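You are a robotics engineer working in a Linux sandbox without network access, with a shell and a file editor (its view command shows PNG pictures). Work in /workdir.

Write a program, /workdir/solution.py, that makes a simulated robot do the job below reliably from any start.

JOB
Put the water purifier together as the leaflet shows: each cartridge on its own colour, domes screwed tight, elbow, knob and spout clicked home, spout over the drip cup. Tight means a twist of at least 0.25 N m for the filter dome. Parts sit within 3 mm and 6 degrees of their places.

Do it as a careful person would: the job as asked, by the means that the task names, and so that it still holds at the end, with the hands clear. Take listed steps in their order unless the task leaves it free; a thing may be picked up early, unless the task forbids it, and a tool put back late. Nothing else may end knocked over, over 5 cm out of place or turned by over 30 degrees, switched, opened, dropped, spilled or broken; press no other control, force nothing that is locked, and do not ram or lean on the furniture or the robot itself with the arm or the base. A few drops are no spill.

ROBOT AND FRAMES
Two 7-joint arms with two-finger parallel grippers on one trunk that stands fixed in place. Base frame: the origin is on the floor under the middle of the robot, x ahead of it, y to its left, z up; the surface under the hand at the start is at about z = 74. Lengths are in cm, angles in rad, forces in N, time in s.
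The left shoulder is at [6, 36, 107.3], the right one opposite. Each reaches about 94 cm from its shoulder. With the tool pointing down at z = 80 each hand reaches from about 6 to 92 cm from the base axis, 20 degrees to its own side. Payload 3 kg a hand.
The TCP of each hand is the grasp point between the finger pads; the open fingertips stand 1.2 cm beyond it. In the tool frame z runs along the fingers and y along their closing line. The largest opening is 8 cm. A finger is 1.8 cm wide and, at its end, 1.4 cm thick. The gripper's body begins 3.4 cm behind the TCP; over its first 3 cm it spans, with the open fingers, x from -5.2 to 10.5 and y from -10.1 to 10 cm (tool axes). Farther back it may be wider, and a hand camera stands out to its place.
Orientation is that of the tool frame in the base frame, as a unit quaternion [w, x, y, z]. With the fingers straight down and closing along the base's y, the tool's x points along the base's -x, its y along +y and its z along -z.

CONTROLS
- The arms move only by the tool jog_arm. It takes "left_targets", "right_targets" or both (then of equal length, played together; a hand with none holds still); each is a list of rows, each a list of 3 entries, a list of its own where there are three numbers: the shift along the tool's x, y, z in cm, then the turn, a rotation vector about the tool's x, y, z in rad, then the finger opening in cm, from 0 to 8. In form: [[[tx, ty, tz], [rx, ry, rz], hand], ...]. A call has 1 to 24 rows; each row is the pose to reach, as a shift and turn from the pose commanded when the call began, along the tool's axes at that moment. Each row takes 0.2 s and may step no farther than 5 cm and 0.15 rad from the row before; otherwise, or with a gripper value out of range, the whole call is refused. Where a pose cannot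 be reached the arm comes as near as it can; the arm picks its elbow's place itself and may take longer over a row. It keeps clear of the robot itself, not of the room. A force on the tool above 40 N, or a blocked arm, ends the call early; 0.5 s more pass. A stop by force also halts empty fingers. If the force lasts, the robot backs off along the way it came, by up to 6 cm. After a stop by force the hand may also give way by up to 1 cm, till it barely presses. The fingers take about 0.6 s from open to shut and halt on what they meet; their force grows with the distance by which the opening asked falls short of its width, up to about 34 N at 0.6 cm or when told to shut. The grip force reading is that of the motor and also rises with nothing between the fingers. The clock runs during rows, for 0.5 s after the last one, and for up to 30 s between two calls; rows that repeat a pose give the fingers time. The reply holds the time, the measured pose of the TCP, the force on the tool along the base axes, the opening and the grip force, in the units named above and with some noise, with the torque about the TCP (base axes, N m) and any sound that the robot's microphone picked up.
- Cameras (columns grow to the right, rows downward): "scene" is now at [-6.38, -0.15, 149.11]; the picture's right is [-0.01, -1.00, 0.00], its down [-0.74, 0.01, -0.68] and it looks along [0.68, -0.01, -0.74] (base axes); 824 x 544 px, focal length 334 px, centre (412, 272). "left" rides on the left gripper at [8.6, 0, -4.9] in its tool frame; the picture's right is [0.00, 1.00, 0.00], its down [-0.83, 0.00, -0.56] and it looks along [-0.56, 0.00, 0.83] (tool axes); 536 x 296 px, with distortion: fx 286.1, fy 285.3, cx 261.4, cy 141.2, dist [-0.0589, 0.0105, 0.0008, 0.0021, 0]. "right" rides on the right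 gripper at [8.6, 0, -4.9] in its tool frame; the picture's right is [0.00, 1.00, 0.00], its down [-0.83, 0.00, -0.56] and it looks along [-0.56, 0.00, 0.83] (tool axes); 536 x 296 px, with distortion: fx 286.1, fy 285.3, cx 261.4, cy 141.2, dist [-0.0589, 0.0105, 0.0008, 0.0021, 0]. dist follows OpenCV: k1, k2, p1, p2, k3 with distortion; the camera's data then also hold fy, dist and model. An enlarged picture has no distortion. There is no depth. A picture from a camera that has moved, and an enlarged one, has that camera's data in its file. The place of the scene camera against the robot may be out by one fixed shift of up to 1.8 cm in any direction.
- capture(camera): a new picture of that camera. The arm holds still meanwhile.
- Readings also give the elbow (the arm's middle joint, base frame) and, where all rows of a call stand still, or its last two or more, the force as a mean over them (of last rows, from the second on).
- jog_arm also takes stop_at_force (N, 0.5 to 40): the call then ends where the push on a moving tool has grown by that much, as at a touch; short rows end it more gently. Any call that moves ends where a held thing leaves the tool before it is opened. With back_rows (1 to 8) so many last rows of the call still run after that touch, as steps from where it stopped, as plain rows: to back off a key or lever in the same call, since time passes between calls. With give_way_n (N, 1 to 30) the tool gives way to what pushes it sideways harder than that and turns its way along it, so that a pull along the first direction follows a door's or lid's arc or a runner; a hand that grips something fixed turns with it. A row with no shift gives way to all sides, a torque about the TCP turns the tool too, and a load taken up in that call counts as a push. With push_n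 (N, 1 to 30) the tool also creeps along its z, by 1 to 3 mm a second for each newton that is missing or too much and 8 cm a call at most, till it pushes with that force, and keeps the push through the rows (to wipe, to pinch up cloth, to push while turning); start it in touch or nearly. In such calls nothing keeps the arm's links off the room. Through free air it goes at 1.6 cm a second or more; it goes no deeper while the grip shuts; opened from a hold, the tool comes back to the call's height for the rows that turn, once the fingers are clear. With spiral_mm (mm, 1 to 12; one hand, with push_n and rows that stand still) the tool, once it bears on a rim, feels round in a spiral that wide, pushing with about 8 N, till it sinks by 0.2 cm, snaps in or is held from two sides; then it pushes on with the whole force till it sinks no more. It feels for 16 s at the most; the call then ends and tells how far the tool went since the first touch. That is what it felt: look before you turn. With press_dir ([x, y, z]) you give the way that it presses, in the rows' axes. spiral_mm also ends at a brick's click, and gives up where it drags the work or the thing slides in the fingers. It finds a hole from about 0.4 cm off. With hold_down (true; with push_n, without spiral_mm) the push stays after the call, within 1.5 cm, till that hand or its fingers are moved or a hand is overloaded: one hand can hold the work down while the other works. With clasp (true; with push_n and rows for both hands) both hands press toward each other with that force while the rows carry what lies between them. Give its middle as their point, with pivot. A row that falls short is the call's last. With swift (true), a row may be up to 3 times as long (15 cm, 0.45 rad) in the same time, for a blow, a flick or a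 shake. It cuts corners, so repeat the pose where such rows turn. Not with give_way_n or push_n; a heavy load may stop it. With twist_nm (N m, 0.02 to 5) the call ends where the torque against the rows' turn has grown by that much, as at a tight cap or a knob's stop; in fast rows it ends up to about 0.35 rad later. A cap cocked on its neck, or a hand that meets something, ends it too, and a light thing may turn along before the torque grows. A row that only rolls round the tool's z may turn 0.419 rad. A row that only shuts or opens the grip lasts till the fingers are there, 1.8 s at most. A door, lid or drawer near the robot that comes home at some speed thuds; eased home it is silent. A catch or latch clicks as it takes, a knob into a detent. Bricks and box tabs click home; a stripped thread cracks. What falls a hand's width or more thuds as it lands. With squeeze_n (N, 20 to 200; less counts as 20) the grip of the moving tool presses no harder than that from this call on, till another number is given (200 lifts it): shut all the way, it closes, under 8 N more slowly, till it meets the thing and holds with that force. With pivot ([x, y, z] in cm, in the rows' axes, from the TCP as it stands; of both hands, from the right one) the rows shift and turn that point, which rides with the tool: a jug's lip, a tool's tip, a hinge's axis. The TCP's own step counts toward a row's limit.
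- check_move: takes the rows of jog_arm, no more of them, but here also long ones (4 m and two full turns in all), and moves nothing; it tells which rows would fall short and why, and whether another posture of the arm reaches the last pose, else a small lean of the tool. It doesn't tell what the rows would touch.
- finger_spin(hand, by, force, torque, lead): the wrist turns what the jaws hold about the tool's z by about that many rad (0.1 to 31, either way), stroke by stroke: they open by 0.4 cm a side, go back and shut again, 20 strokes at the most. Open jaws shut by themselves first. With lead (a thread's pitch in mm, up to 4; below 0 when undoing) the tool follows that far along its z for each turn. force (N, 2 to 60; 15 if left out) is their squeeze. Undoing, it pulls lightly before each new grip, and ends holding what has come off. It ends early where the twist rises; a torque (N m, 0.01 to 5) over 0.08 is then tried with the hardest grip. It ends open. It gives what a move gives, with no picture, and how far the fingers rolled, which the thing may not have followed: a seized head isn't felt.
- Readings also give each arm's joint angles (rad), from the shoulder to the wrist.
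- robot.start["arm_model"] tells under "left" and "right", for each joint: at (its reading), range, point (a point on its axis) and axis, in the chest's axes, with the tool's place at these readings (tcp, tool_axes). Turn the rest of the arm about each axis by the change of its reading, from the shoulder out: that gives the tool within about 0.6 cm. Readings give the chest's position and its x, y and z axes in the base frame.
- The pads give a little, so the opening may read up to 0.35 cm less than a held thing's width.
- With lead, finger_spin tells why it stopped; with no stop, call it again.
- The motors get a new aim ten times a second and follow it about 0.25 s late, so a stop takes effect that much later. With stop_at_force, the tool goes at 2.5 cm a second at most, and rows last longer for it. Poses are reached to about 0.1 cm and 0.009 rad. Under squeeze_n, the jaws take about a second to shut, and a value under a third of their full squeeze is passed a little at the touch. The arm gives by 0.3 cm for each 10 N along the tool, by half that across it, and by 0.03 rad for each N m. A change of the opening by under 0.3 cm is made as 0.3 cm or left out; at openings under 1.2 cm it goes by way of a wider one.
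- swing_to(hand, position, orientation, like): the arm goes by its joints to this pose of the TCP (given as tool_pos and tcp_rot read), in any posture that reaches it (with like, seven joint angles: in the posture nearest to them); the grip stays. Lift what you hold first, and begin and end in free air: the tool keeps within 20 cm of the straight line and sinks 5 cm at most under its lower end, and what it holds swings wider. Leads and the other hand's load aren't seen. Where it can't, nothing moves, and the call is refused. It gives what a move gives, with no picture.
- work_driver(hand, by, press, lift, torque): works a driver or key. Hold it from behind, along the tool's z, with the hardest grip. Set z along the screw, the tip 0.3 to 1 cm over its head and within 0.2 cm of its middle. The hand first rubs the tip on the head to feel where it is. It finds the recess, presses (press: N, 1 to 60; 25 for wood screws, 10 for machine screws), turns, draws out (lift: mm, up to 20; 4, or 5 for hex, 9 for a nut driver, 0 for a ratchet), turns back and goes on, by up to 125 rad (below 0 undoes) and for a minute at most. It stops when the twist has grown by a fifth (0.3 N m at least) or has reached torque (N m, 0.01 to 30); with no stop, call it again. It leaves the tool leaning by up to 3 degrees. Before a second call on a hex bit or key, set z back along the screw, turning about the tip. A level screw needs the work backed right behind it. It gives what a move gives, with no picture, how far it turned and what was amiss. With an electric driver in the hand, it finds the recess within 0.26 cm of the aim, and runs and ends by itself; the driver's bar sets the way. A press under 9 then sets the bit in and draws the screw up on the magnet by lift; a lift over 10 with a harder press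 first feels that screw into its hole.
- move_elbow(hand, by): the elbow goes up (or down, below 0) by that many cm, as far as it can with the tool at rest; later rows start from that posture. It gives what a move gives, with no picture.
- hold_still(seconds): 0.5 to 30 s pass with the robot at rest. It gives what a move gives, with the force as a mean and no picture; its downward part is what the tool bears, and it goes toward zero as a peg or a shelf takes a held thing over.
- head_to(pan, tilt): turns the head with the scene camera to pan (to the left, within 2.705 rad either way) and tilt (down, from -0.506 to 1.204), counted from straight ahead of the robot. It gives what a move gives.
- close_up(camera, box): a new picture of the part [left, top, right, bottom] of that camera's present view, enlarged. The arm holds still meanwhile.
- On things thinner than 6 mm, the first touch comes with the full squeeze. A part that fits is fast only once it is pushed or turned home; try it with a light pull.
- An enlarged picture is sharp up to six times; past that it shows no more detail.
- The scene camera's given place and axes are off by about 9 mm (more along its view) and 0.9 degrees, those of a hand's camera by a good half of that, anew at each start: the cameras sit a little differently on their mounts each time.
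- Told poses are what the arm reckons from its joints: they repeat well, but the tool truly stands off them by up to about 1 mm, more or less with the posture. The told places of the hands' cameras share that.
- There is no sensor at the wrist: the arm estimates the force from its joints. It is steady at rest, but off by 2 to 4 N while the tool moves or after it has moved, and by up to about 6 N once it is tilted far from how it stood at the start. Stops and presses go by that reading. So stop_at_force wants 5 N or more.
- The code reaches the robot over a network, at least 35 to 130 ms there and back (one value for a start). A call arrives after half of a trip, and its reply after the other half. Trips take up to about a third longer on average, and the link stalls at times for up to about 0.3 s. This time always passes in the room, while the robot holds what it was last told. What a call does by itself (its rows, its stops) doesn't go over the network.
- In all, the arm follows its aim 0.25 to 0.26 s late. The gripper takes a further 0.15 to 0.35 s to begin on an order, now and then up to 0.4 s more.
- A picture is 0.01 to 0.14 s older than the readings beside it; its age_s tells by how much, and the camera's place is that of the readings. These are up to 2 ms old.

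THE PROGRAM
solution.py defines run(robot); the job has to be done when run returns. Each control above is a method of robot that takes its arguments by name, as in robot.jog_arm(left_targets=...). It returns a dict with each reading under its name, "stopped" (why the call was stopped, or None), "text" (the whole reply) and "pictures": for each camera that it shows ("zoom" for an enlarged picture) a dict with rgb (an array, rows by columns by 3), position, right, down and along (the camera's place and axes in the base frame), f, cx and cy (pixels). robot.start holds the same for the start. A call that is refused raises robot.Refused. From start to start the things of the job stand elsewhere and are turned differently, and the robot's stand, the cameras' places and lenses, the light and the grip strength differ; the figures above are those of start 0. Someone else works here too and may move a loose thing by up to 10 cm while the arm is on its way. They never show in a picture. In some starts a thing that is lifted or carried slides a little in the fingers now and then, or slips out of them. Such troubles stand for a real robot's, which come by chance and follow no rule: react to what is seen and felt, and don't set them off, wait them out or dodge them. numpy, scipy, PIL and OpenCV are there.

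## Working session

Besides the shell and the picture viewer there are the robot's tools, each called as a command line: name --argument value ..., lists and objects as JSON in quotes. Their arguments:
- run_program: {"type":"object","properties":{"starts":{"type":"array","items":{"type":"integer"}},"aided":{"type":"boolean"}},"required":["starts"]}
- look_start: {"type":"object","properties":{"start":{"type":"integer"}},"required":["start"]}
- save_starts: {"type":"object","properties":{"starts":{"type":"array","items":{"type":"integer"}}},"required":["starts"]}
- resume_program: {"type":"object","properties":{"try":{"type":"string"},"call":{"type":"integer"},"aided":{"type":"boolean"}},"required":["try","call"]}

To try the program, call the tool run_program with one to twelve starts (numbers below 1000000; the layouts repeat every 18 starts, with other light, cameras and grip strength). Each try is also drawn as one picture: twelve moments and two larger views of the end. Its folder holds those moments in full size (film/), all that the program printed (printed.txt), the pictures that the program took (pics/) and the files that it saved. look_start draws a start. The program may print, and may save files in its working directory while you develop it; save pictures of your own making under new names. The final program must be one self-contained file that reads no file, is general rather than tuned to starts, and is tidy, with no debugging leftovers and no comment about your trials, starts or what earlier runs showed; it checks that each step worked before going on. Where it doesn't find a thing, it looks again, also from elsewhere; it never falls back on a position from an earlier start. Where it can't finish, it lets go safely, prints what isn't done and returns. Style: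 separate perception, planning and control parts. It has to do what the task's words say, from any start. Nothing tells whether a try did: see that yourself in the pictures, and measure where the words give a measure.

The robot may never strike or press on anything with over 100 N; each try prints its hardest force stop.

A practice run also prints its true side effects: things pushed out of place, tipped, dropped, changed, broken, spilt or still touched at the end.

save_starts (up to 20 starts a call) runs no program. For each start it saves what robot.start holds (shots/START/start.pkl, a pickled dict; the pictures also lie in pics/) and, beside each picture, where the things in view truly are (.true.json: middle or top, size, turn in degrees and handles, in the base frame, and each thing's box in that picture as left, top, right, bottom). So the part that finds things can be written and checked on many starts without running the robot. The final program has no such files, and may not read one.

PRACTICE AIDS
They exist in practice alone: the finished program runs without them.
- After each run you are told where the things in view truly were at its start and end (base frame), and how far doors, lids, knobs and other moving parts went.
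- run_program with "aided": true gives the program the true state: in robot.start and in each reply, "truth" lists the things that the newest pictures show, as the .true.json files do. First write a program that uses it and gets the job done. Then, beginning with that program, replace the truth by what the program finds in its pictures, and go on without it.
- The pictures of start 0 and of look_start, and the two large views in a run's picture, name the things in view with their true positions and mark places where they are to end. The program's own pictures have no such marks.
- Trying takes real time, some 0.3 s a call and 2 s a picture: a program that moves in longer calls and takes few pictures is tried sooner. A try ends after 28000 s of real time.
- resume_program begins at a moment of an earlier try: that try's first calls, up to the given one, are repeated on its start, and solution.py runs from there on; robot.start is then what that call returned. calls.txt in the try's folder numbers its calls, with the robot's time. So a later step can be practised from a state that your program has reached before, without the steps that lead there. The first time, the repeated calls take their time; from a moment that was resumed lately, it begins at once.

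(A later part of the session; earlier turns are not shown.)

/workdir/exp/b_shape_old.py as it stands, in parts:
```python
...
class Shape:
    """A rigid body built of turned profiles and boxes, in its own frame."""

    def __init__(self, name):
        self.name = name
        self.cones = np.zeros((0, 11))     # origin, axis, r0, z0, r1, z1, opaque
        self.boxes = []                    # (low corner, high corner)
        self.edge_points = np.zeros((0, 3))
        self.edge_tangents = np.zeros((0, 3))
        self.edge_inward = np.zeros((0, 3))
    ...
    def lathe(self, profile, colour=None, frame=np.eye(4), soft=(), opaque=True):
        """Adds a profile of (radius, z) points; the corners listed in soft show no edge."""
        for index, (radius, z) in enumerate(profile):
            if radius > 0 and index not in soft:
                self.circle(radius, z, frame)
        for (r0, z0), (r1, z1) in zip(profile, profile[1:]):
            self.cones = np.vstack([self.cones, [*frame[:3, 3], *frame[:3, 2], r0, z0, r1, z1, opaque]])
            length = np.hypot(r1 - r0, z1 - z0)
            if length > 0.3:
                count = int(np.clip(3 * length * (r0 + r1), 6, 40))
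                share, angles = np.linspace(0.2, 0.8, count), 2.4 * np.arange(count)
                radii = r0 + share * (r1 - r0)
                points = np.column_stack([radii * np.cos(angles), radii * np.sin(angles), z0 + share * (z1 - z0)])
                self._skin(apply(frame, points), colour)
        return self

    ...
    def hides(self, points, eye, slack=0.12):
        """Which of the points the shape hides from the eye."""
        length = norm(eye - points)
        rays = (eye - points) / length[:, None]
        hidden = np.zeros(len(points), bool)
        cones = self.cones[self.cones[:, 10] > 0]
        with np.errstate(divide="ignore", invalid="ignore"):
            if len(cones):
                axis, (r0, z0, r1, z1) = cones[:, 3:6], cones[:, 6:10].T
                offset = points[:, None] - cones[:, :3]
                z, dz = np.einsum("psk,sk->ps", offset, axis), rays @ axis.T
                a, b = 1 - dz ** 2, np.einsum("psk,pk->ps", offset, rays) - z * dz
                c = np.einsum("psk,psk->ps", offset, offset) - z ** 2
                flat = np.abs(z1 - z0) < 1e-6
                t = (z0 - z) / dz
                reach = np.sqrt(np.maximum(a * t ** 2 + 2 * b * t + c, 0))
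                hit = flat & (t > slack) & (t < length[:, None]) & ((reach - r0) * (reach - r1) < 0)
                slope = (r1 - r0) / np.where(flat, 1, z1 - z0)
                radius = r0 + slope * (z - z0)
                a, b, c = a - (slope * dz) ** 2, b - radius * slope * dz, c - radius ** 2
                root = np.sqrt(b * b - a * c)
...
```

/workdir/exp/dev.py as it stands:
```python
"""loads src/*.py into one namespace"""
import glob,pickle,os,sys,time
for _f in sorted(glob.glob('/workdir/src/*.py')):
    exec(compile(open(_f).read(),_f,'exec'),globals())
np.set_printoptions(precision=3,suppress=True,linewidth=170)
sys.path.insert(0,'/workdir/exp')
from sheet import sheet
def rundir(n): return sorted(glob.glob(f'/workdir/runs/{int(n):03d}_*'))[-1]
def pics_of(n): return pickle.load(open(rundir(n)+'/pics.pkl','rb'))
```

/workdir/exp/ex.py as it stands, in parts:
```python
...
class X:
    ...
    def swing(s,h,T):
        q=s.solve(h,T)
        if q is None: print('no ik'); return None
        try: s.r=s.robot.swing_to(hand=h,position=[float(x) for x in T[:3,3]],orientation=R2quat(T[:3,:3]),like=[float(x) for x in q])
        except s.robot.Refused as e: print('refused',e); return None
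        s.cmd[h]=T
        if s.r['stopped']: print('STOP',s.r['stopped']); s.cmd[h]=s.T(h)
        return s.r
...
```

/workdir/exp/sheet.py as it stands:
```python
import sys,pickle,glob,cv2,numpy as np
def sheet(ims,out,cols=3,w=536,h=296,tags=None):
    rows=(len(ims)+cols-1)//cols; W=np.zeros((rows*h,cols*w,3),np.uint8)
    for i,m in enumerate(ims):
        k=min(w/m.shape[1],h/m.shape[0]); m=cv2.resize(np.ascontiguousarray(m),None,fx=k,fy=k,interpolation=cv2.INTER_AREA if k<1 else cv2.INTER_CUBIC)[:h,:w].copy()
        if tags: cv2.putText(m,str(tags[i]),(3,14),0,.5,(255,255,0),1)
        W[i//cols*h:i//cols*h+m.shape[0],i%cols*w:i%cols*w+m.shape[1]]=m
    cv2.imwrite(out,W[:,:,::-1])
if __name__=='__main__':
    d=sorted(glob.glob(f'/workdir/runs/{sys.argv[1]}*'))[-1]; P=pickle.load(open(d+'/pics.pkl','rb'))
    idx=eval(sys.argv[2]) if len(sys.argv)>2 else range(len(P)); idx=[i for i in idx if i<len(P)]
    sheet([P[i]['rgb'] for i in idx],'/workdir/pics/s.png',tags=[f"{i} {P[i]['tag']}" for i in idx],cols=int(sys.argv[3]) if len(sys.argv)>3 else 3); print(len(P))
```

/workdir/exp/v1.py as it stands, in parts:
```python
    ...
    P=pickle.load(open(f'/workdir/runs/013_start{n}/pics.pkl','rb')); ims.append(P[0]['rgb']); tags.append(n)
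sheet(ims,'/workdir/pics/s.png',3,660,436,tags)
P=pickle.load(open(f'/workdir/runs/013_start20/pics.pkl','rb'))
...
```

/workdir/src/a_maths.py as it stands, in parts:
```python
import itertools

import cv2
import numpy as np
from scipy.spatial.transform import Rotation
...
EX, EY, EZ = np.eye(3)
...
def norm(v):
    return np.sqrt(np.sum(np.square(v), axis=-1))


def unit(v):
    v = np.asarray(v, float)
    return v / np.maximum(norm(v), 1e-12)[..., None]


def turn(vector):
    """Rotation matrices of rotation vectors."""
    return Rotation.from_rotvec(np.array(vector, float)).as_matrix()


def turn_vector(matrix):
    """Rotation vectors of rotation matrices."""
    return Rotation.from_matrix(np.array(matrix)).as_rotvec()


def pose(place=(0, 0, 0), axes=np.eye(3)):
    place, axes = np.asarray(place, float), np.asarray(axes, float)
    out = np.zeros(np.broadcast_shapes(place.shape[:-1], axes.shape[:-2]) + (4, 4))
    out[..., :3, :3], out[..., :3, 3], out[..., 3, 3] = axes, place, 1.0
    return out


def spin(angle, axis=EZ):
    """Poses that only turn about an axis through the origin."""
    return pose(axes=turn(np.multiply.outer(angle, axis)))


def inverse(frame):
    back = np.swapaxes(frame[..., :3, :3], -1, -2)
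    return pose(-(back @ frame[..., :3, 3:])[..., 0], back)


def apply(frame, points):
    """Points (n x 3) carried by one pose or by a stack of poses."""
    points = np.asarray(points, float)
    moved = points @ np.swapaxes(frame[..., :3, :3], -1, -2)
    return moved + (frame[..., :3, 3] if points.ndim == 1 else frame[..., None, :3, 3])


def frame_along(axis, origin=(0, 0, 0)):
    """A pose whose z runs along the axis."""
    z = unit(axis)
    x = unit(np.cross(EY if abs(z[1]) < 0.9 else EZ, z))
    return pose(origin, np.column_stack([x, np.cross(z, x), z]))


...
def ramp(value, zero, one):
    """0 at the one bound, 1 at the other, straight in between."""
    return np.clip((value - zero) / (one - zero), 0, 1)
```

```bash
cd /workdir && cat > src/b_shape.py <<'E'
# ======================================================================================
# Shapes: turned solids and boxes, with what a camera sees of them
# ======================================================================================

Solid = namedtuple("Solid", "frame half radius")      # a box, or with a radius a cylinder along its z
Template = namedtuple("Template", "points tangents colours")
EDGE_COUNT, SKIN_COUNT, HALO_COUNT = 80, 32, 24       # the points of a template, in this order
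COLOURS = ("white", "black", "orange", "blue", "red", "deck", "wood", "metal", "glass", "felt", "paper", "table")


def cylinder(radius, low, high, frame=np.eye(4)):
    return Solid(frame @ pose((0, 0, (low + high) / 2)), np.array([0, 0, (high - low) / 2]), radius)


def cuboid(low, high, frame=np.eye(4)):
    low, high = np.asarray(low, float), np.asarray(high, float)
    return Solid(frame @ pose((low + high) / 2), (high - low) / 2, 0.0)


def carried(frame, solids):
    return [solid._replace(frame=frame @ solid.frame) for solid in solids]


def distances(solid, points):
    """Signed distances of points from a solid."""
    beyond = np.abs((points - solid.frame[:3, 3]) @ solid.frame[:3, :3]) - solid.half
    x, y, z = beyond[..., 0], beyond[..., 1], beyond[..., 2]
    side = np.hypot(np.maximum(x, 0), np.maximum(y, 0)) + np.minimum(np.maximum(x, y), 0) - solid.radius
    return np.hypot(np.maximum(side, 0), np.maximum(z, 0)) + np.minimum(np.maximum(side, z), 0)


def hull_points(solid, spacing=2.5):
    """Points round the sides of a solid."""
    if solid.radius:
        angles = np.linspace(0, 2 * np.pi, 12 if solid.radius > 1 else 6, endpoint=False)
        around = solid.radius * np.column_stack([np.cos(angles), np.sin(angles)])
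    else:
        around = solid.half[:2] * np.array([(1, 1), (1, -1), (-1, -1), (-1, 1)])
    levels = np.linspace(-solid.half[2], solid.half[2], int(2 * solid.half[2] / spacing) + 2)
    return apply(solid.frame, np.array([(x, y, z) for z in levels for x, y in around]))


def spread_over(count, total):
    return (np.arange(count) * total) // count


class Shape:
    """A rigid body built of turned profiles and boxes, in its own frame."""

    def __init__(self, is_round=False):
        self.is_round = is_round             # looks the same from all round its z
        self.cones = np.zeros((0, 11))       # origin, axis, r0, z0, r1, z1, opaque
        self.boxes = []
        self.edges = np.zeros((0, 7))        # point, tangent, whether it is sharp enough to measure by
        self.skin = np.zeros((0, 4))         # point, colour
        self.solids = []
        self.templates = {}

    def add_edges(self, points, tangents, sharp=True):
        self.edges = np.vstack([self.edges, np.column_stack([points, tangents, np.full(len(points), sharp)])])

    def add_skin(self, points, colour):
        if colour:
            self.skin = np.vstack([self.skin, np.column_stack([points, np.full(len(points), COLOURS.index(colour))])])

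    def circle(self, radius, z, frame=np.eye(4)):
        angles = np.linspace(0, 2 * np.pi, int(np.clip(radius * 20, 14, 48)), endpoint=False) + z
        outward = np.column_stack([np.cos(angles), np.sin(angles), 0 * angles])
        self.add_edges(apply(frame, radius * outward + z * EZ), np.cross(EZ, outward) @ frame[:3, :3].T)
        return self

    def lathe(self, profile, colour=None, frame=np.eye(4), soft=(), opaque=True):
        """Adds a profile of (radius, z) points; the corners listed in soft show no edge."""
        for index, (radius, z) in enumerate(profile):
            if radius > 0 and index not in soft:
                self.circle(radius, z, frame)
        for (r0, z0), (r1, z1) in zip(profile, profile[1:]):
            self.cones = np.vstack([self.cones, [*frame[:3, 3], *frame[:3, 2], r0, z0, r1, z1, opaque]])
            length = np.hypot(r1 - r0, z1 - z0)
            count = int(np.clip(3 * length * (r0 + r1), 6, 40))
            share, angles = np.linspace(0.2, 0.8, count), 2.4 * np.arange(count)
            radii = r0 + share * (r1 - r0)
            points = np.column_stack([radii * np.cos(angles), radii * np.sin(angles), z0 + share * (z1 - z0)])
            self.add_skin(apply(frame, points), colour if length > 0.3 else None)
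        return self

    def box(self, low, high, colour=None, sharp=True):
        """Adds a box that shows the edges of its top."""
        low, high = np.asarray(low, float), np.asarray(high, float)
        self.boxes.append((low, high))
        corners = np.array([(low[0], low[1], high[2]), (high[0], low[1], high[2]), high, (low[0], high[1], high[2])])
        for start, end in zip(corners, np.roll(corners, 1, 0)):
            count = max(int(norm(end - start) / 0.7), 1)
            shares = (np.arange(count)[:, None] + 0.5) / count
            self.add_edges(start + shares * (end - start), np.tile(unit(end - start), (count, 1)), sharp)
        xs, ys = (np.linspace(low[i], high[i], int((high[i] - low[i]) / 2) + 3)[1:-1] for i in (0, 1))
        self.add_skin(np.array([(x, y, high[2]) for x in xs for y in ys]), colour)
        self.solids.append(cuboid(low, high))
        return self

    def finish(self, *solids):
        """Completes the shape; the solids wrap it, for keeping clear of it."""
        self.solids += solids
        self.hull = np.vstack([hull_points(solid) for solid in self.solids])
        self.centre = (self.hull.min(0) + self.hull.max(0)) / 2
        self.size = norm(self.hull - self.centre).max()
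        return self

    def outline(self, eye):
        """The edges that show from the eye, with the limbs of the round parts."""
        edges = [self.edges]
        for cone in self.cones:
            origin, axis, (r0, z0, r1, z1) = cone[:3], cone[3:6], cone[6:10]
            if abs(z1 - z0) < 0.35:
                continue
            height = (eye - origin) @ axis
            radial = eye - origin - height * axis
            cosine = (r0 + (r1 - r0) * (height - z0) / (z1 - z0)) / max(norm(radial), 1e-6)
            if abs(cosine) > 0.95:
                continue
            count = int(np.clip(abs(z1 - z0) * norm(radial) / norm(eye - origin) / 0.2, 1, 20))
            shares = (np.arange(count)[:, None] + 0.5) / count
            for side in (-1, 1):
                out = cosine * unit(radial) + side * np.sqrt(1 - cosine ** 2) * np.cross(axis, unit(radial))
                start, end = origin + r0 * out + z0 * axis, origin + r1 * out + z1 * axis
                edges.append(np.column_stack([start + shares * (end - start),
                                              np.tile([*unit(end - start), 1], (count, 1))]))
        edges = np.vstack(edges)
        return edges[~self.hides(edges[:, :3], eye)]

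    def hides(self, points, eye, glass_too=False):
        """Which of the points the shape hides from the eye."""
        length, slack = norm(eye - points), 0.1
        rays = (eye - points) / length[:, None]
        hidden = np.zeros(len(points), bool)
        cones = self.cones[(self.cones[:, 10] > 0) | glass_too]
        with np.errstate(divide="ignore", invalid="ignore"):
            if len(cones):
                axis, (r0, z0, r1, z1) = cones[:, 3:6], cones[:, 6:10].T
                offset = points[:, None] - cones[:, :3]
                z, dz = np.einsum("psk,sk->ps", offset, axis), rays @ axis.T
                a, b = 1 - dz ** 2, np.einsum("psk,pk->ps", offset, rays) - z * dz
                c = np.einsum("psk,psk->ps", offset, offset) - z ** 2
                flat = np.abs(z1 - z0) < 1e-6
                t = (z0 - z) / dz
                reach = np.sqrt(np.maximum(a * t ** 2 + 2 * b * t + c, 0))
                hit = flat & (t > slack) & (t < length[:, None]) & ((reach - r0) * (reach - r1) < 0)
                slope = (r1 - r0) / np.where(flat, 1, z1 - z0)
                radius = r0 + slope * (z - z0)
                a, b, c = a - (slope * dz) ** 2, b - radius * slope * dz, c - radius ** 2
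                root = np.sqrt(b * b - a * c)
                for t in ((-b - root) / a, (-b + root) / a):
                    level = z + t * dz
                    hit |= ~flat & (t > slack) & (t < length[:, None]) & ((level - z0) * (level - z1) < 0)
                hidden |= hit.any(1)
            for low, high in self.boxes:
                first, second = (low - points) / rays, (high - points) / rays
                enter, leave = np.minimum(first, second).max(1), np.maximum(first, second).min(1)
                hidden |= (enter < leave) & (leave > slack) & (enter < length)
        return hidden

    def template(self, aspect):
        """Points on the edges, on the skin and just outside the shape, as seen from an aspect."""
        if aspect not in self.templates:
            rise, bearing, far = aspect // 1000 - 10, aspect // 10 % 100 - 20, aspect % 10
            rise = np.clip(rise * 0.2, -1.56, 1.56)
            bearing = bearing * 0.2 / max(np.cos(rise), 0.1)
            way = np.array([np.cos(rise) * np.cos(bearing), np.cos(rise) * np.sin(bearing), np.sin(rise)])
            eye = self.centre + way * max(np.exp(0.6 * far), 1.5 * self.size)
            edges = self.outline(eye)
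            skin = self.skin[~self.hides(self.skin[:, :3], eye)]
            across = unit(np.cross(edges[:, 3:6], eye - edges[:, :3])) * (0.3 + 0.03 * self.size)
            halo = np.vstack([edges[:, :3] + across, edges[:, :3] - across])
            halo = halo[~self.hides(2 * halo - eye, eye, glass_too=True)]
            edges, skin, halo = (rows[spread_over(count, len(rows))] if len(rows) else np.zeros((count, rows.shape[1]))
                                 for rows, count in ((edges, EDGE_COUNT), (skin, SKIN_COUNT), (halo, HALO_COUNT)))
            nearest = norm(halo[:, None] - skin[:, :3]).argmin(1)
            self.templates[aspect] = Template(np.vstack([edges[:, :3], skin[:, :3], halo]).T.astype(np.float32),
                                              edges[:, 3:6].T.astype(np.float32),
                                              np.r_[skin[:, 3], skin[nearest, 3]].astype(int))
        return self.templates[aspect]

    def as_seen(self, poses, eye):
        """For each pose a template, and the pose that carries the template's points."""
        eyes = apply(inverse(poses), eye) - self.centre
        bearing, rise = np.arctan2(eyes[:, 1], eyes[:, 0]), np.round(np.arcsin(unit(eyes)[:, 2]) / 0.2)
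        if self.is_round:
            poses, bearing = poses @ spin(bearing), 0 * bearing
        bearing = np.round(bearing * np.maximum(np.cos(rise * 0.2), 0.1) / 0.2)
        far = np.clip(np.round(np.log(norm(eyes)) / 0.6), 4, 8)
        aspects, which = np.unique(((rise + 10) * 1000 + (bearing + 20) * 10 + far).astype(int), return_inverse=True)
        stacks = zip(*(self.template(int(aspect)) for aspect in aspects))
        return Template(*(np.stack(stack)[which] for stack in stacks)), poses
E
python3 - <<'E'
import re
p='/workdir/src/a_maths.py'; s=open(p).read()
s=s.replace("import itertools\n\nimport cv2","import itertools\nfrom collections import namedtuple\n\nimport cv2")
open(p,'w').write(s)
E
cat > src/c_parts.py <<'E'
# ======================================================================================
# The kit: what its parts look like, how they come to rest and how they can be gripped
# ======================================================================================

# Places on the purifier's base, from the middle of its footprint: x to the right, y to the back.
DECK = 2.8
NECKS = [pose((x, 4.5, 4.6)) for x in (-10, 0, 10)]
ELBOW_SOCKET, SPOUT_SOCKET = pose((-11.5, -5.3, 4.2)), pose((11.5, -5.3, 4.2))
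KNOB_STEM, CUP_RIM = pose((-4.5, -5.3, 3.2)), pose((4.0, -5.3, DECK))
PAINT_RADII = (3.1, 3.7)
RING_PLACES = [pose((x, 0, 1.5)) for x in (-7.5, 0, 7.5)]
BOARD_HOLES = [pose((x, 0, 1.75)) for x in (14.8, 20.0, 25.2)]
BLOCK_HOLES = [pose((0, y, 2.17)) for y in (-3.35, 3.35)]
RING_RADIUS, RING_WALL = 2.55, 0.52
CARTRIDGE_HEIGHT, DOME_HEIGHT, CUP_HEIGHT, GRID_STEP = 8.5, 12.4, 1.8, 0.6
DOME_SINK, THREAD_LEAD_MM = 1.3, 3.0      # how far a dome screws down its neck, and the thread's pitch


def base_shape():
    shape, solids = Shape().box((-15, -9.5, 0), (15, 9.5, DECK), "deck", sharp=False), []
    for neck in NECKS:
        for radius in PAINT_RADII:
            shape.circle(radius, -1.78, neck)
        shape.lathe([(2.27, -1.8), (2.27, -0.2), (2.1, 0), (0, 0)], None, neck, soft=(0, 1))
        shape.lathe([(0.55, 0), (0.55, 1.2), (0.3, 1.6), (0, 1.6)], None, neck, soft=(0, 1))
        solids += [cylinder(2.27, -1.8, 0, neck), cylinder(0.55, 0, 1.6, neck)]
    for socket in (ELBOW_SOCKET, SPOUT_SOCKET):
        shape.lathe([(1.2, -1.4), (1.2, 0), (0.85, 0), (0.62, -0.3), (0.62, -1.4)], None, socket, soft=(3, 4))
        solids.append(cylinder(1.2, -1.4, 0, socket))
    shape.lathe([(1.3, -0.4), (1.3, 0), (0.4, 0), (0.4, 0.9), (0.25, 1.1), (0, 1.1)], None, KNOB_STEM, soft=(2, 3))
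    shape.lathe([(3.2, 0), (3.2, 0.5), (3.0, 0.5), (2.8, 0)], None, CUP_RIM, soft=(0, 3))
    return shape.finish(*solids, cylinder(1.3, -0.4, 0, KNOB_STEM), cylinder(0.4, 0, 1.1, KNOB_STEM),
                        cylinder(3.2, 0, 0.5, CUP_RIM))


def holed(shape, holes):
    for hole in holes:
        shape.circle(0.65, 0, hole)
    return shape.finish()


def board_shape():
    shape = Shape().box((-11.2, -4, 0), (33.8, 4, 0.6), "wood").box((12.3, -2.5, 0), (27.6, 2.5, 1.75), "wood")
    for y in (-1.1, 1.1):
        shape.box((-10.7, y - 0.35, 0), (10.7, y + 0.35, 1.5))
    return holed(shape, BOARD_HOLES)


def ring_shape():
    angles = np.linspace(0, 2 * np.pi, 9)
    profile = [(RING_RADIUS + RING_WALL / 2 * np.cos(a), RING_WALL / 2 * (1 + np.sin(a))) for a in angles]
    shape = Shape(True).lathe(profile, soft=(1, 2, 3, 5, 6, 7, 8))
    around = np.linspace(0, 2 * np.pi, SKIN_COUNT, endpoint=False)
    shape.add_skin(RING_RADIUS * np.column_stack([np.cos(around), np.sin(around), 0 * around]) + 0.5 * EZ, "black")
    return shape.finish(cylinder(RING_RADIUS + RING_WALL / 2, 0, RING_WALL))


def cartridge_shape(end_colour, side_colour):
    top = CARTRIDGE_HEIGHT
    shape = Shape(True).lathe([(1.85, 0), (1.85, top - 0.1)], side_colour, soft=(1,))
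    shape.lathe([(1.85, top - 0.1), (1.77, top), (0.78, top)], end_colour, soft=(0,))
    shape.lathe([(1.85, 0), (0.78, 0)], end_colour, soft=(0,))
    shape.lathe([(0.78, top), (0.62, top - 0.25), (0.62, 0.25), (0.78, 0)], soft=(0, 1, 2, 3))
    return shape.finish(cylinder(1.85, 0, top))


def stopper_shape():
    profile = [(0, -1), (0.4, -1), (0.56, -0.8), (0.56, 0), (1.5, 0), (1.5, 0.4), (0.65, 0.4), (0.65, 1.5),
               (0.52, 1.65), (0, 1.65)]
    return Shape(True).lathe(profile, "blue", soft=(2, 7)).finish(
        cylinder(0.45, -1, 0), cylinder(1.5, 0, 0.4), cylinder(0.62, 0.4, 1.62))


def dome_shape():
    shape = Shape(True).lathe([(2.3, 1.8), (2.3, 0), (2.79, 0), (2.79, 1.8), (2.3, 1.8)], "white", soft=(4,))
    shape.lathe([(2.5, 1.8), (2.5, 9.86)], "glass", soft=(0, 1), opaque=False)
    shape.lathe([(0, 9.86), (2.71, 9.86), (2.71, 12.0), (2.41, DOME_HEIGHT), (0, DOME_HEIGHT)], "white", soft=(2,))
    return shape.finish(cylinder(2.77, 0, DOME_HEIGHT))


def knob_shape():
    shape = Shape(True).lathe([(0.42, 1.2), (0.42, 0), (1.46, 0), (1.46, 1.75), (1.17, 1.95), (0, 1.95)], "red",
                              soft=(0, 3))
    return shape.finish(cylinder(1.46, 0, 1.95))


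def elbow_shape():
    outlet = frame_along(EX, (0, 0, 2.2))
    shape = Shape().lathe([(0, -1.2), (0.45, -1.2), (0.59, -0.9), (0.59, 0), (1.05, 0), (1.05, 3.03), (0.8, 3.3),
                           (0, 3.3)], "blue", soft=(2,))
    shape.lathe([(0.8, 0.7), (0.8, 2.4), (0.67, 2.4)], "blue", outlet, soft=(0, 2))
    shape.lathe([(0.67, 2.4), (0.67, 2.8), (0, 2.8)], "white", outlet, soft=(0,))
    return shape.finish(cylinder(0.55, -1.2, 0), cylinder(1.05, 0, 3.3), cylinder(0.78, 0, 2.8, outlet))


def cup_shape():
    profile = [(0, 0), (2.7, 0), (2.7, CUP_HEIGHT), (2.4, CUP_HEIGHT), (2.4, 0.4), (0, 0.4)]
    return Shape(True).lathe(profile, "black").finish(cylinder(2.7, 0, CUP_HEIGHT))


def grid_shape():
    profile = [(0, 0), (2.3, 0), (2.3, GRID_STEP), (2.7, GRID_STEP), (2.7, 0.9), (0.6, 0.9), (0.6, 2.0), (0.48, 2.15),
               (0, 2.15)]
    return Shape(True).lathe(profile, "metal", soft=(1, 2, 5, 6)).finish(
        cylinder(2.3, 0, GRID_STEP), cylinder(2.7, GRID_STEP, 0.9), cylinder(0.6, 0.9, 2.15))


def spout_shape():
    shape = Shape().lathe([(0, -1.2), (0.4, -1.2), (0.55, -0.9), (0.55, 0), (2.1, 0), (2.1, 0.32), (1.15, 0.32),
                           (1.15, 2.23), (0.9, 2.43), (0, 2.43)], "metal", soft=(2, 3, 6, 7))
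    rise = [(1.95 * (1 - np.cos(a)), 0, 8.55 + 1.95 * np.sin(a)) for a in np.radians([0, 30, 60, 90])]
    fall = [(6.26 + 1.24 * np.sin(a), 0, 9.26 + 1.24 * np.cos(a)) for a in np.radians([0, 45, 90])]
    line = np.array([(0, 0, 2.43), *rise, *fall, (7.5, 0, 8.15)])
    solids = [cylinder(0.5, -1.2, 0), cylinder(2.1, 0, 0.32), cylinder(1.15, 0.32, 2.43)]
    for index, (start, end) in enumerate(zip(line, line[1:])):
        frame, length = frame_along(end - start, start), norm(end - start)
        shape.lathe([(0.45, 0), (0.45, length)], "metal", frame, soft=(0,) if index == len(line) - 2 else (0, 1))
        solids.append(cylinder(0.45, 0, length, frame))
    return shape.finish(*solids)


BASE, BOARD = base_shape(), board_shape()
BLOCK = holed(Shape().box((-4, -5.5, 0), (4, 5.5, 2.17), "wood"), BLOCK_HOLES)
LEAFLET = Shape().box((-21, 0, -0.3), (21, 30, 0), "paper").finish()
LEAFLET_LEAN = spin(np.radians(60), EX)
E
cat > src/d_view.py <<'E'
# ======================================================================================
# Perception: pictures
# ======================================================================================

DEPTH_STEP = 4          # pixels to a cell of a view's depth map
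EDGE_WAYS = 8           # directions that edges are sorted into


def tones_of(rgb):
    """Brightness, warmth and greenness of colours; light and exposure only shift them."""
    red, green, blue = np.moveaxis(np.log(np.asarray(rgb, np.float32) + 6), -1, 0)
    return np.stack([(red + green + blue) / 3, red - blue, green - (red + blue) / 2], -1)


class Camera:
    """What has been learnt about one camera: how it sits on its mount and how it tints the table."""

    def __init__(self):
        self.mount_error = np.eye(4)
        self.calibrated = False
        self.table_tone = None


class View:
    """One picture, with its camera's pose and the robot's body as it stood then."""

    def __init__(self, picture, camera, body=()):
        self.camera, self.body = camera, list(body)
        self.rgb = np.asarray(picture["rgb"])
        self.height, self.width = self.rgb.shape[:2]
        self.f, self.middle = picture["f"], np.array([picture["cx"], picture["cy"]]) - 0.5
        axes = np.column_stack([picture["right"], picture["down"], picture["along"]])
        self.told = pose(picture["position"], turn(turn_vector(axes)))
        smooth = cv2.GaussianBlur(self.rgb.astype(np.float32), (0, 0), 0.9)
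        self.contrast = np.log(smooth + 0.25 * smooth.mean() + 4)
        self.tones = tones_of(smooth)
        self.depth = np.full((self.height // DEPTH_STEP + 1, self.width // DEPTH_STEP + 1), np.inf, np.float32)
        self.edge_maps, self.layers = {}, {}
        self.table_tone = None

    @property
    def frame(self):
        return self.told @ self.camera.mount_error

    @property
    def eye(self):
        return self.frame[:3, 3]

    def scale_at(self, point):
        """Pixels to the centimetre."""
        return self.f / max(apply(inverse(self.frame), point)[2], 1.0)

    def project(self, points):
        """Pixels and depths of points."""
        local = apply(inverse(self.frame), points)
        depth = np.maximum(local[..., 2], 1e-3)
        return local[..., :2] / depth[..., None] * self.f + self.middle, depth

    def cells(self, pixels, depth, slack=0.7):
        """Rows and columns of pixels, and whether a point at that depth shows there."""
        column, row = (np.clip(pixels[..., i] + 0.5, 0, top - 1).astype(np.int32)
                       for i, top in enumerate((self.width, self.height)))
        inside = (column > 1) & (column < self.width - 2) & (row > 1) & (row < self.height - 2) & (depth > 1)
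        return row, column, inside & (depth < self.depth[row // DEPTH_STEP, column // DEPTH_STEP] + slack)

    def shows(self, points):
        return self.cells(*self.project(points))[2]

    def tones_at(self, points):
        """The tones where the points lie in the picture, and which of the points show."""
        row, column, seen = self.cells(*self.project(points))
        return self.tones[row, column], seen

    def edge_map(self, reach):
        """For each direction and pixel, how clear an edge runs that way within so many pixels."""
        reach = int(np.clip(2 ** np.round(np.log2(max(reach, 1))), 1, 16))
        if reach not in self.edge_maps:
            across, down = (cv2.Sobel(self.contrast, cv2.CV_32F, *order, scale=1 / 8) for order in ((1, 0), (0, 1)))
            xx, xy, yy = (np.einsum("ijk,ijk->ij", a, b) for a, b in ((across, across), (across, down), (down, down)))
            strength, angle = np.sqrt(np.hypot(xx - yy, 2 * xy)), np.arctan2(2 * xy, xx - yy)
            crest = strength >= 0.8 * cv2.dilate(strength, np.ones((3, 3), np.uint8))
            clear = ramp(strength, 0.02, 0.07) * crest * 255
            disc = cv2.getStructuringElement(cv2.MORPH_ELLIPSE, (2 * (reach // 2) + 1,) * 2)
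            maps = []
            for way in np.arange(EDGE_WAYS) * 2 * np.pi / EDGE_WAYS:
                along = (clear * ramp(-np.cos(angle - way), 0.45, 0.85)).astype(np.uint8)
                near = cv2.dilate(along, disc)
                maps.append(cv2.addWeighted(cv2.blur(near, (reach // 2 * 2 + 1,) * 2), 0.7,
                                            cv2.blur(cv2.dilate(near, disc, iterations=2), (3, 3)), 0.3, 0))
            self.edge_maps[reach] = np.stack(maps)
        return self.edge_maps[reach]

    def layer(self, solid):
        """The window of the depth map that a solid covers, and its depths there."""
        local = inverse(solid.frame) @ self.frame
        key = np.round(np.r_[local[:3].ravel(), solid.half], 3).tobytes()
        if key not in self.layers:
            half = solid.half + (solid.radius, solid.radius, 0)
            pixels, depth = self.project(apply(solid.frame, half * np.array(list(itertools.product((-1, 1), repeat=3)))))
            limit = self.depth.shape[::-1]
            low, high = (np.clip(ends, 0, limit).astype(int)
                         for ends in (pixels.min(0) / DEPTH_STEP - 1, pixels.max(0) / DEPTH_STEP + 2))
            high = high if depth.max() > 0.01 else low
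            u, v = np.meshgrid(*((np.arange(low[i], high[i]) * DEPTH_STEP + 1.5 - self.middle[i]) / self.f for i in (0, 1)))
            eye, rays = local[:3, 3], np.stack([u, v, np.ones_like(u)], -1) @ local[:3, :3].T + 1e-9
            first, second = (-half - eye) / rays, (half - eye) / rays
            enter, leave = np.minimum(first, second).max(-1), np.maximum(first, second).min(-1)
            if solid.radius:
                a, b = np.sum(rays[..., :2] ** 2, -1), rays[..., :2] @ eye[:2]
                root = np.sqrt(np.maximum(b * b - a * (eye[:2] @ eye[:2] - solid.radius ** 2), 0))
                enter, leave = np.maximum(enter, (-b - root) / a), np.minimum(leave, (-b + root) / a)
            self.layers[key] = (np.s_[low[1]:high[1], low[0]:high[0]],
                                np.where((enter < leave) & (enter > 0), enter, np.inf).astype(np.float32))
        return self.layers[key]

    def cover(self, solids=(), claimed=()):
        """From now on the robot and the solids hide what lies behind them, and claimed solids all that overlaps them."""
        self.depth[:] = np.inf
        for solid in [*self.body, *solids]:
            window, depths = self.layer(solid)
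            np.minimum(self.depth[window], depths, out=self.depth[window])
        for solid in claimed:
            window, depths = self.layer(solid)
            self.depth[window][np.isfinite(depths)] = 0
        return self


def stitched(whole, tiles):
    """Enlarged pictures of one view joined into one, each brought to the exposure of the whole."""
    zoom = tiles[0]["f"] / whole["f"]
    corners = np.array([[-tile["cx"], -tile["cy"]] for tile in tiles])
    origin = corners.min(0)
    width, height = (corners.max(0) - origin).astype(int) + tiles[0]["rgb"].shape[1::-1]

    def warped(picture, scale, border):
        shift = -origin - scale * np.array([picture["cx"], picture["cy"]]) + (scale - 1) / 2
        matrix = np.column_stack([np.eye(2) * scale, shift])
        return cv2.warpAffine(np.asarray(picture["rgb"]), matrix, (width, height), borderMode=border)

    joined = warped(whole, zoom, cv2.BORDER_REPLICATE)
    reference = joined.copy()
    for tile, corner in zip(tiles, corners):
        left, top = np.ceil(corner - origin).astype(int) + 2
        window = np.s_[top:top + tile["rgb"].shape[0] - 5, left:left + tile["rgb"].shape[1] - 5]
        part = warped(tile, tile["f"] / tiles[0]["f"], cv2.BORDER_REPLICATE)[window]
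        gain = np.median((reference[window][::5, ::5].sum(-1) + 1.0) / (part[::5, ::5].sum(-1) + 1.0))
        joined[window] = cv2.convertScaleAbs(part, alpha=gain)
    return dict(tiles[0], rgb=joined, cx=-origin[0], cy=-origin[1])
E
cat > exp/data.py <<'E'
from dev import *
def dataset(n):
    "layout n (0..17): scene picture, tiles, hand pictures, truth list"
    d=glob.glob(f'/workdir/runs/01[34]_start{n+18}')[0]; P=pickle.load(open(d+'/pics.pkl','rb')); T={}
    import json
    al=[t for p in P for t in (p['truth'] or [])]
    for c in ['scene','left','right']: al+=json.load(open(f'/workdir/shots/{n}/pics/000_{c}.true.json'))['things']
    for t in al:
        if not any(k[0]==t['name'] and norm(np.subtract(k[1],t['centre']))<1.5 for k in T): T[(t['name'],tuple(t['centre']))]=t
    return P[0],[p for p in P if p['tag']=='tile'],{p['cam']:p for p in P if p['tag']=='hand'},list(T.values())
def shrink(p,k):
    m=cv2.resize(p['rgb'],None,fx=k,fy=k,interpolation=cv2.INTER_AREA); return dict(p,rgb=m,f=p['f']*k,cx=p['cx']*k,cy=p['cy']*k)
def draw(view,items,k=1,box=None,col=(0,255,0)):
    m=np.clip(view.rgb.astype(float)*200/np.percentile(view.rgb,98),0,255).astype(np.uint8); o=np.zeros(2)
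    if box is not None:
        x0,y0,x1,y1=[int(max(0,b)) for b in box]; m=m[y0:y1,x0:x1]; o=np.array([x0,y0])
    m=cv2.resize(m,None,fx=k,fy=k,interpolation=cv2.INTER_CUBIC)
    for sh,T in items:
        e=sh.outline(apply(inverse(T),view.eye)); uv,d=view.project(apply(T,e[:,:3]))
        for u in uv[(d>1)&(np.abs(uv)<9000).all(1)]: cv2.circle(m,tuple(np.round(((u-o+.5)*k-.5)*4).astype(int)),3,col,-1,cv2.LINE_AA,2)
    return m
E
cat > exp/v2.py <<'E'
from data import *
for n in range(18):
    w,tiles,hands,truth=dataset(n); t=time.time()
    print(n,len(truth),sorted(set(t['name'].split()[-1] for t in truth)),[round(p['f']) for p in tiles][:3],w['f'],hands['left']['f'],hands['left']['rgb'].shape)
w,tiles,hands,truth=dataset(2); t=time.time(); m=stitched(w,tiles); print(time.time()-t,m['rgb'].shape); v=View(shrink(m,.8),Camera()); print(time.time()-t); e=v.edge_map(2); print(time.time()-t)
cv2.imwrite('/workdir/pics/s.png',np.vstack([v.rgb[250:850,:1900,::-1],np.dstack([e[0],np.maximum(e[2],e[6]),e[4]])[250:850,:1900]]))
E
cd exp && python3 v2.py
```

```text
0 17 ['base', 'cartridge', 'cup', 'dome', 'elbow', 'grid', 'ring', 'spout', 'stopper'] [1961, 1961, 1961] 392.9 265.5 (294, 536, 3)
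1 16 ['base', 'cartridge', 'cup', 'dome', 'elbow', 'knob', 'ring', 'spout', 'stopper'] [1613, 1613, 1613] 323.2 265.5 (294, 536, 3)
2 16 ['base', 'cartridge', 'cup', 'dome', 'elbow', 'grid', 'ring', 'stopper'] [2026, 2026, 2026] 405.9 265.5 (294, 536, 3)
3 16 ['base', 'cartridge', 'cup', 'dome', 'elbow', 'grid', 'ring', 'stopper'] [1727, 1727, 1727] 346.1 265.5 (294, 536, 3)
4 16 ['base', 'cartridge', 'cup', 'dome', 'elbow', 'grid', 'ring', 'stopper'] [1960, 1960, 1960] 392.8 265.5 (294, 536, 3)
5 16 ['base', 'cartridge', 'cup', 'dome', 'elbow', 'grid', 'ring', 'stopper'] [1590, 1590, 1590] 318.6 265.5 (294, 536, 3)
6 16 ['base', 'cartridge', 'cup', 'dome', 'elbow', 'grid', 'ring', 'stopper'] [1670, 1670, 1670] 334.6 265.5 (294, 536, 3)
7 16 ['base', 'cartridge', 'cup', 'dome', 'elbow', 'grid', 'ring', 'stopper'] [2137, 2137, 2137] 428.2 265.5 (294, 536, 3)
8 16 ['base', 'cartridge', 'cup', 'dome', 'elbow', 'grid', 'ring', 'stopper'] [2037, 2037, 2037] 408.2 265.5 (294, 536, 3)
9 16 ['base', 'cartridge', 'cup', 'dome', 'elbow', 'grid', 'ring', 'stopper'] [1660, 1660, 1660] 332.7 265.5 (294, 536, 3)
10 16 ['base', 'cartridge', 'cup', 'dome', 'elbow', 'grid', 'ring', 'stopper'] [1661, 1661, 1661] 332.8 265.5 (294, 536, 3)
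11 16 ['base', 'cartridge', 'cup', 'dome', 'elbow', 'grid', 'ring', 'stopper'] [1840, 1840, 1840] 368.7 265.5 (294, 536, 3)
12 16 ['base', 'cartridge', 'cup', 'dome', 'elbow', 'grid', 'ring', 'stopper'] [1603, 1603, 1603] 321.2 265.5 (294, 536, 3)
13 17 ['base', 'cartridge', 'cup', 'dome', 'elbow', 'grid', 'ring', 'spout', 'stopper'] [1763, 1763, 1763] 353.2 265.5 (294, 536, 3)
14 17 ['base', 'cartridge', 'cup', 'dome', 'elbow', 'grid', 'ring', 'spout', 'stopper'] [1812, 1812, 1812] 363.0 265.5 (294, 536, 3)
15 16 ['base', 'cartridge', 'cup', 'dome', 'elbow', 'grid', 'ring', 'spout', 'stopper'] [1850, 1850, 1850] 370.7 265.5 (294, 536, 3)
16 16 ['base', 'cartridge', 'cup', 'dome', 'elbow', 'grid', 'ring', 'stopper'] [1818, 1818, 1818] 364.3 265.5 (294, 536, 3)
17 16 ['base', 'cartridge', 'cup', 'dome', 'elbow', 'grid', 'ring', 'stopper'] [2072, 2072, 2072] 415.1 265.5 (294, 536, 3)
0.22464394569396973 (1272, 2510, 3)
0.3433668613433838
0.7697620391845703
```

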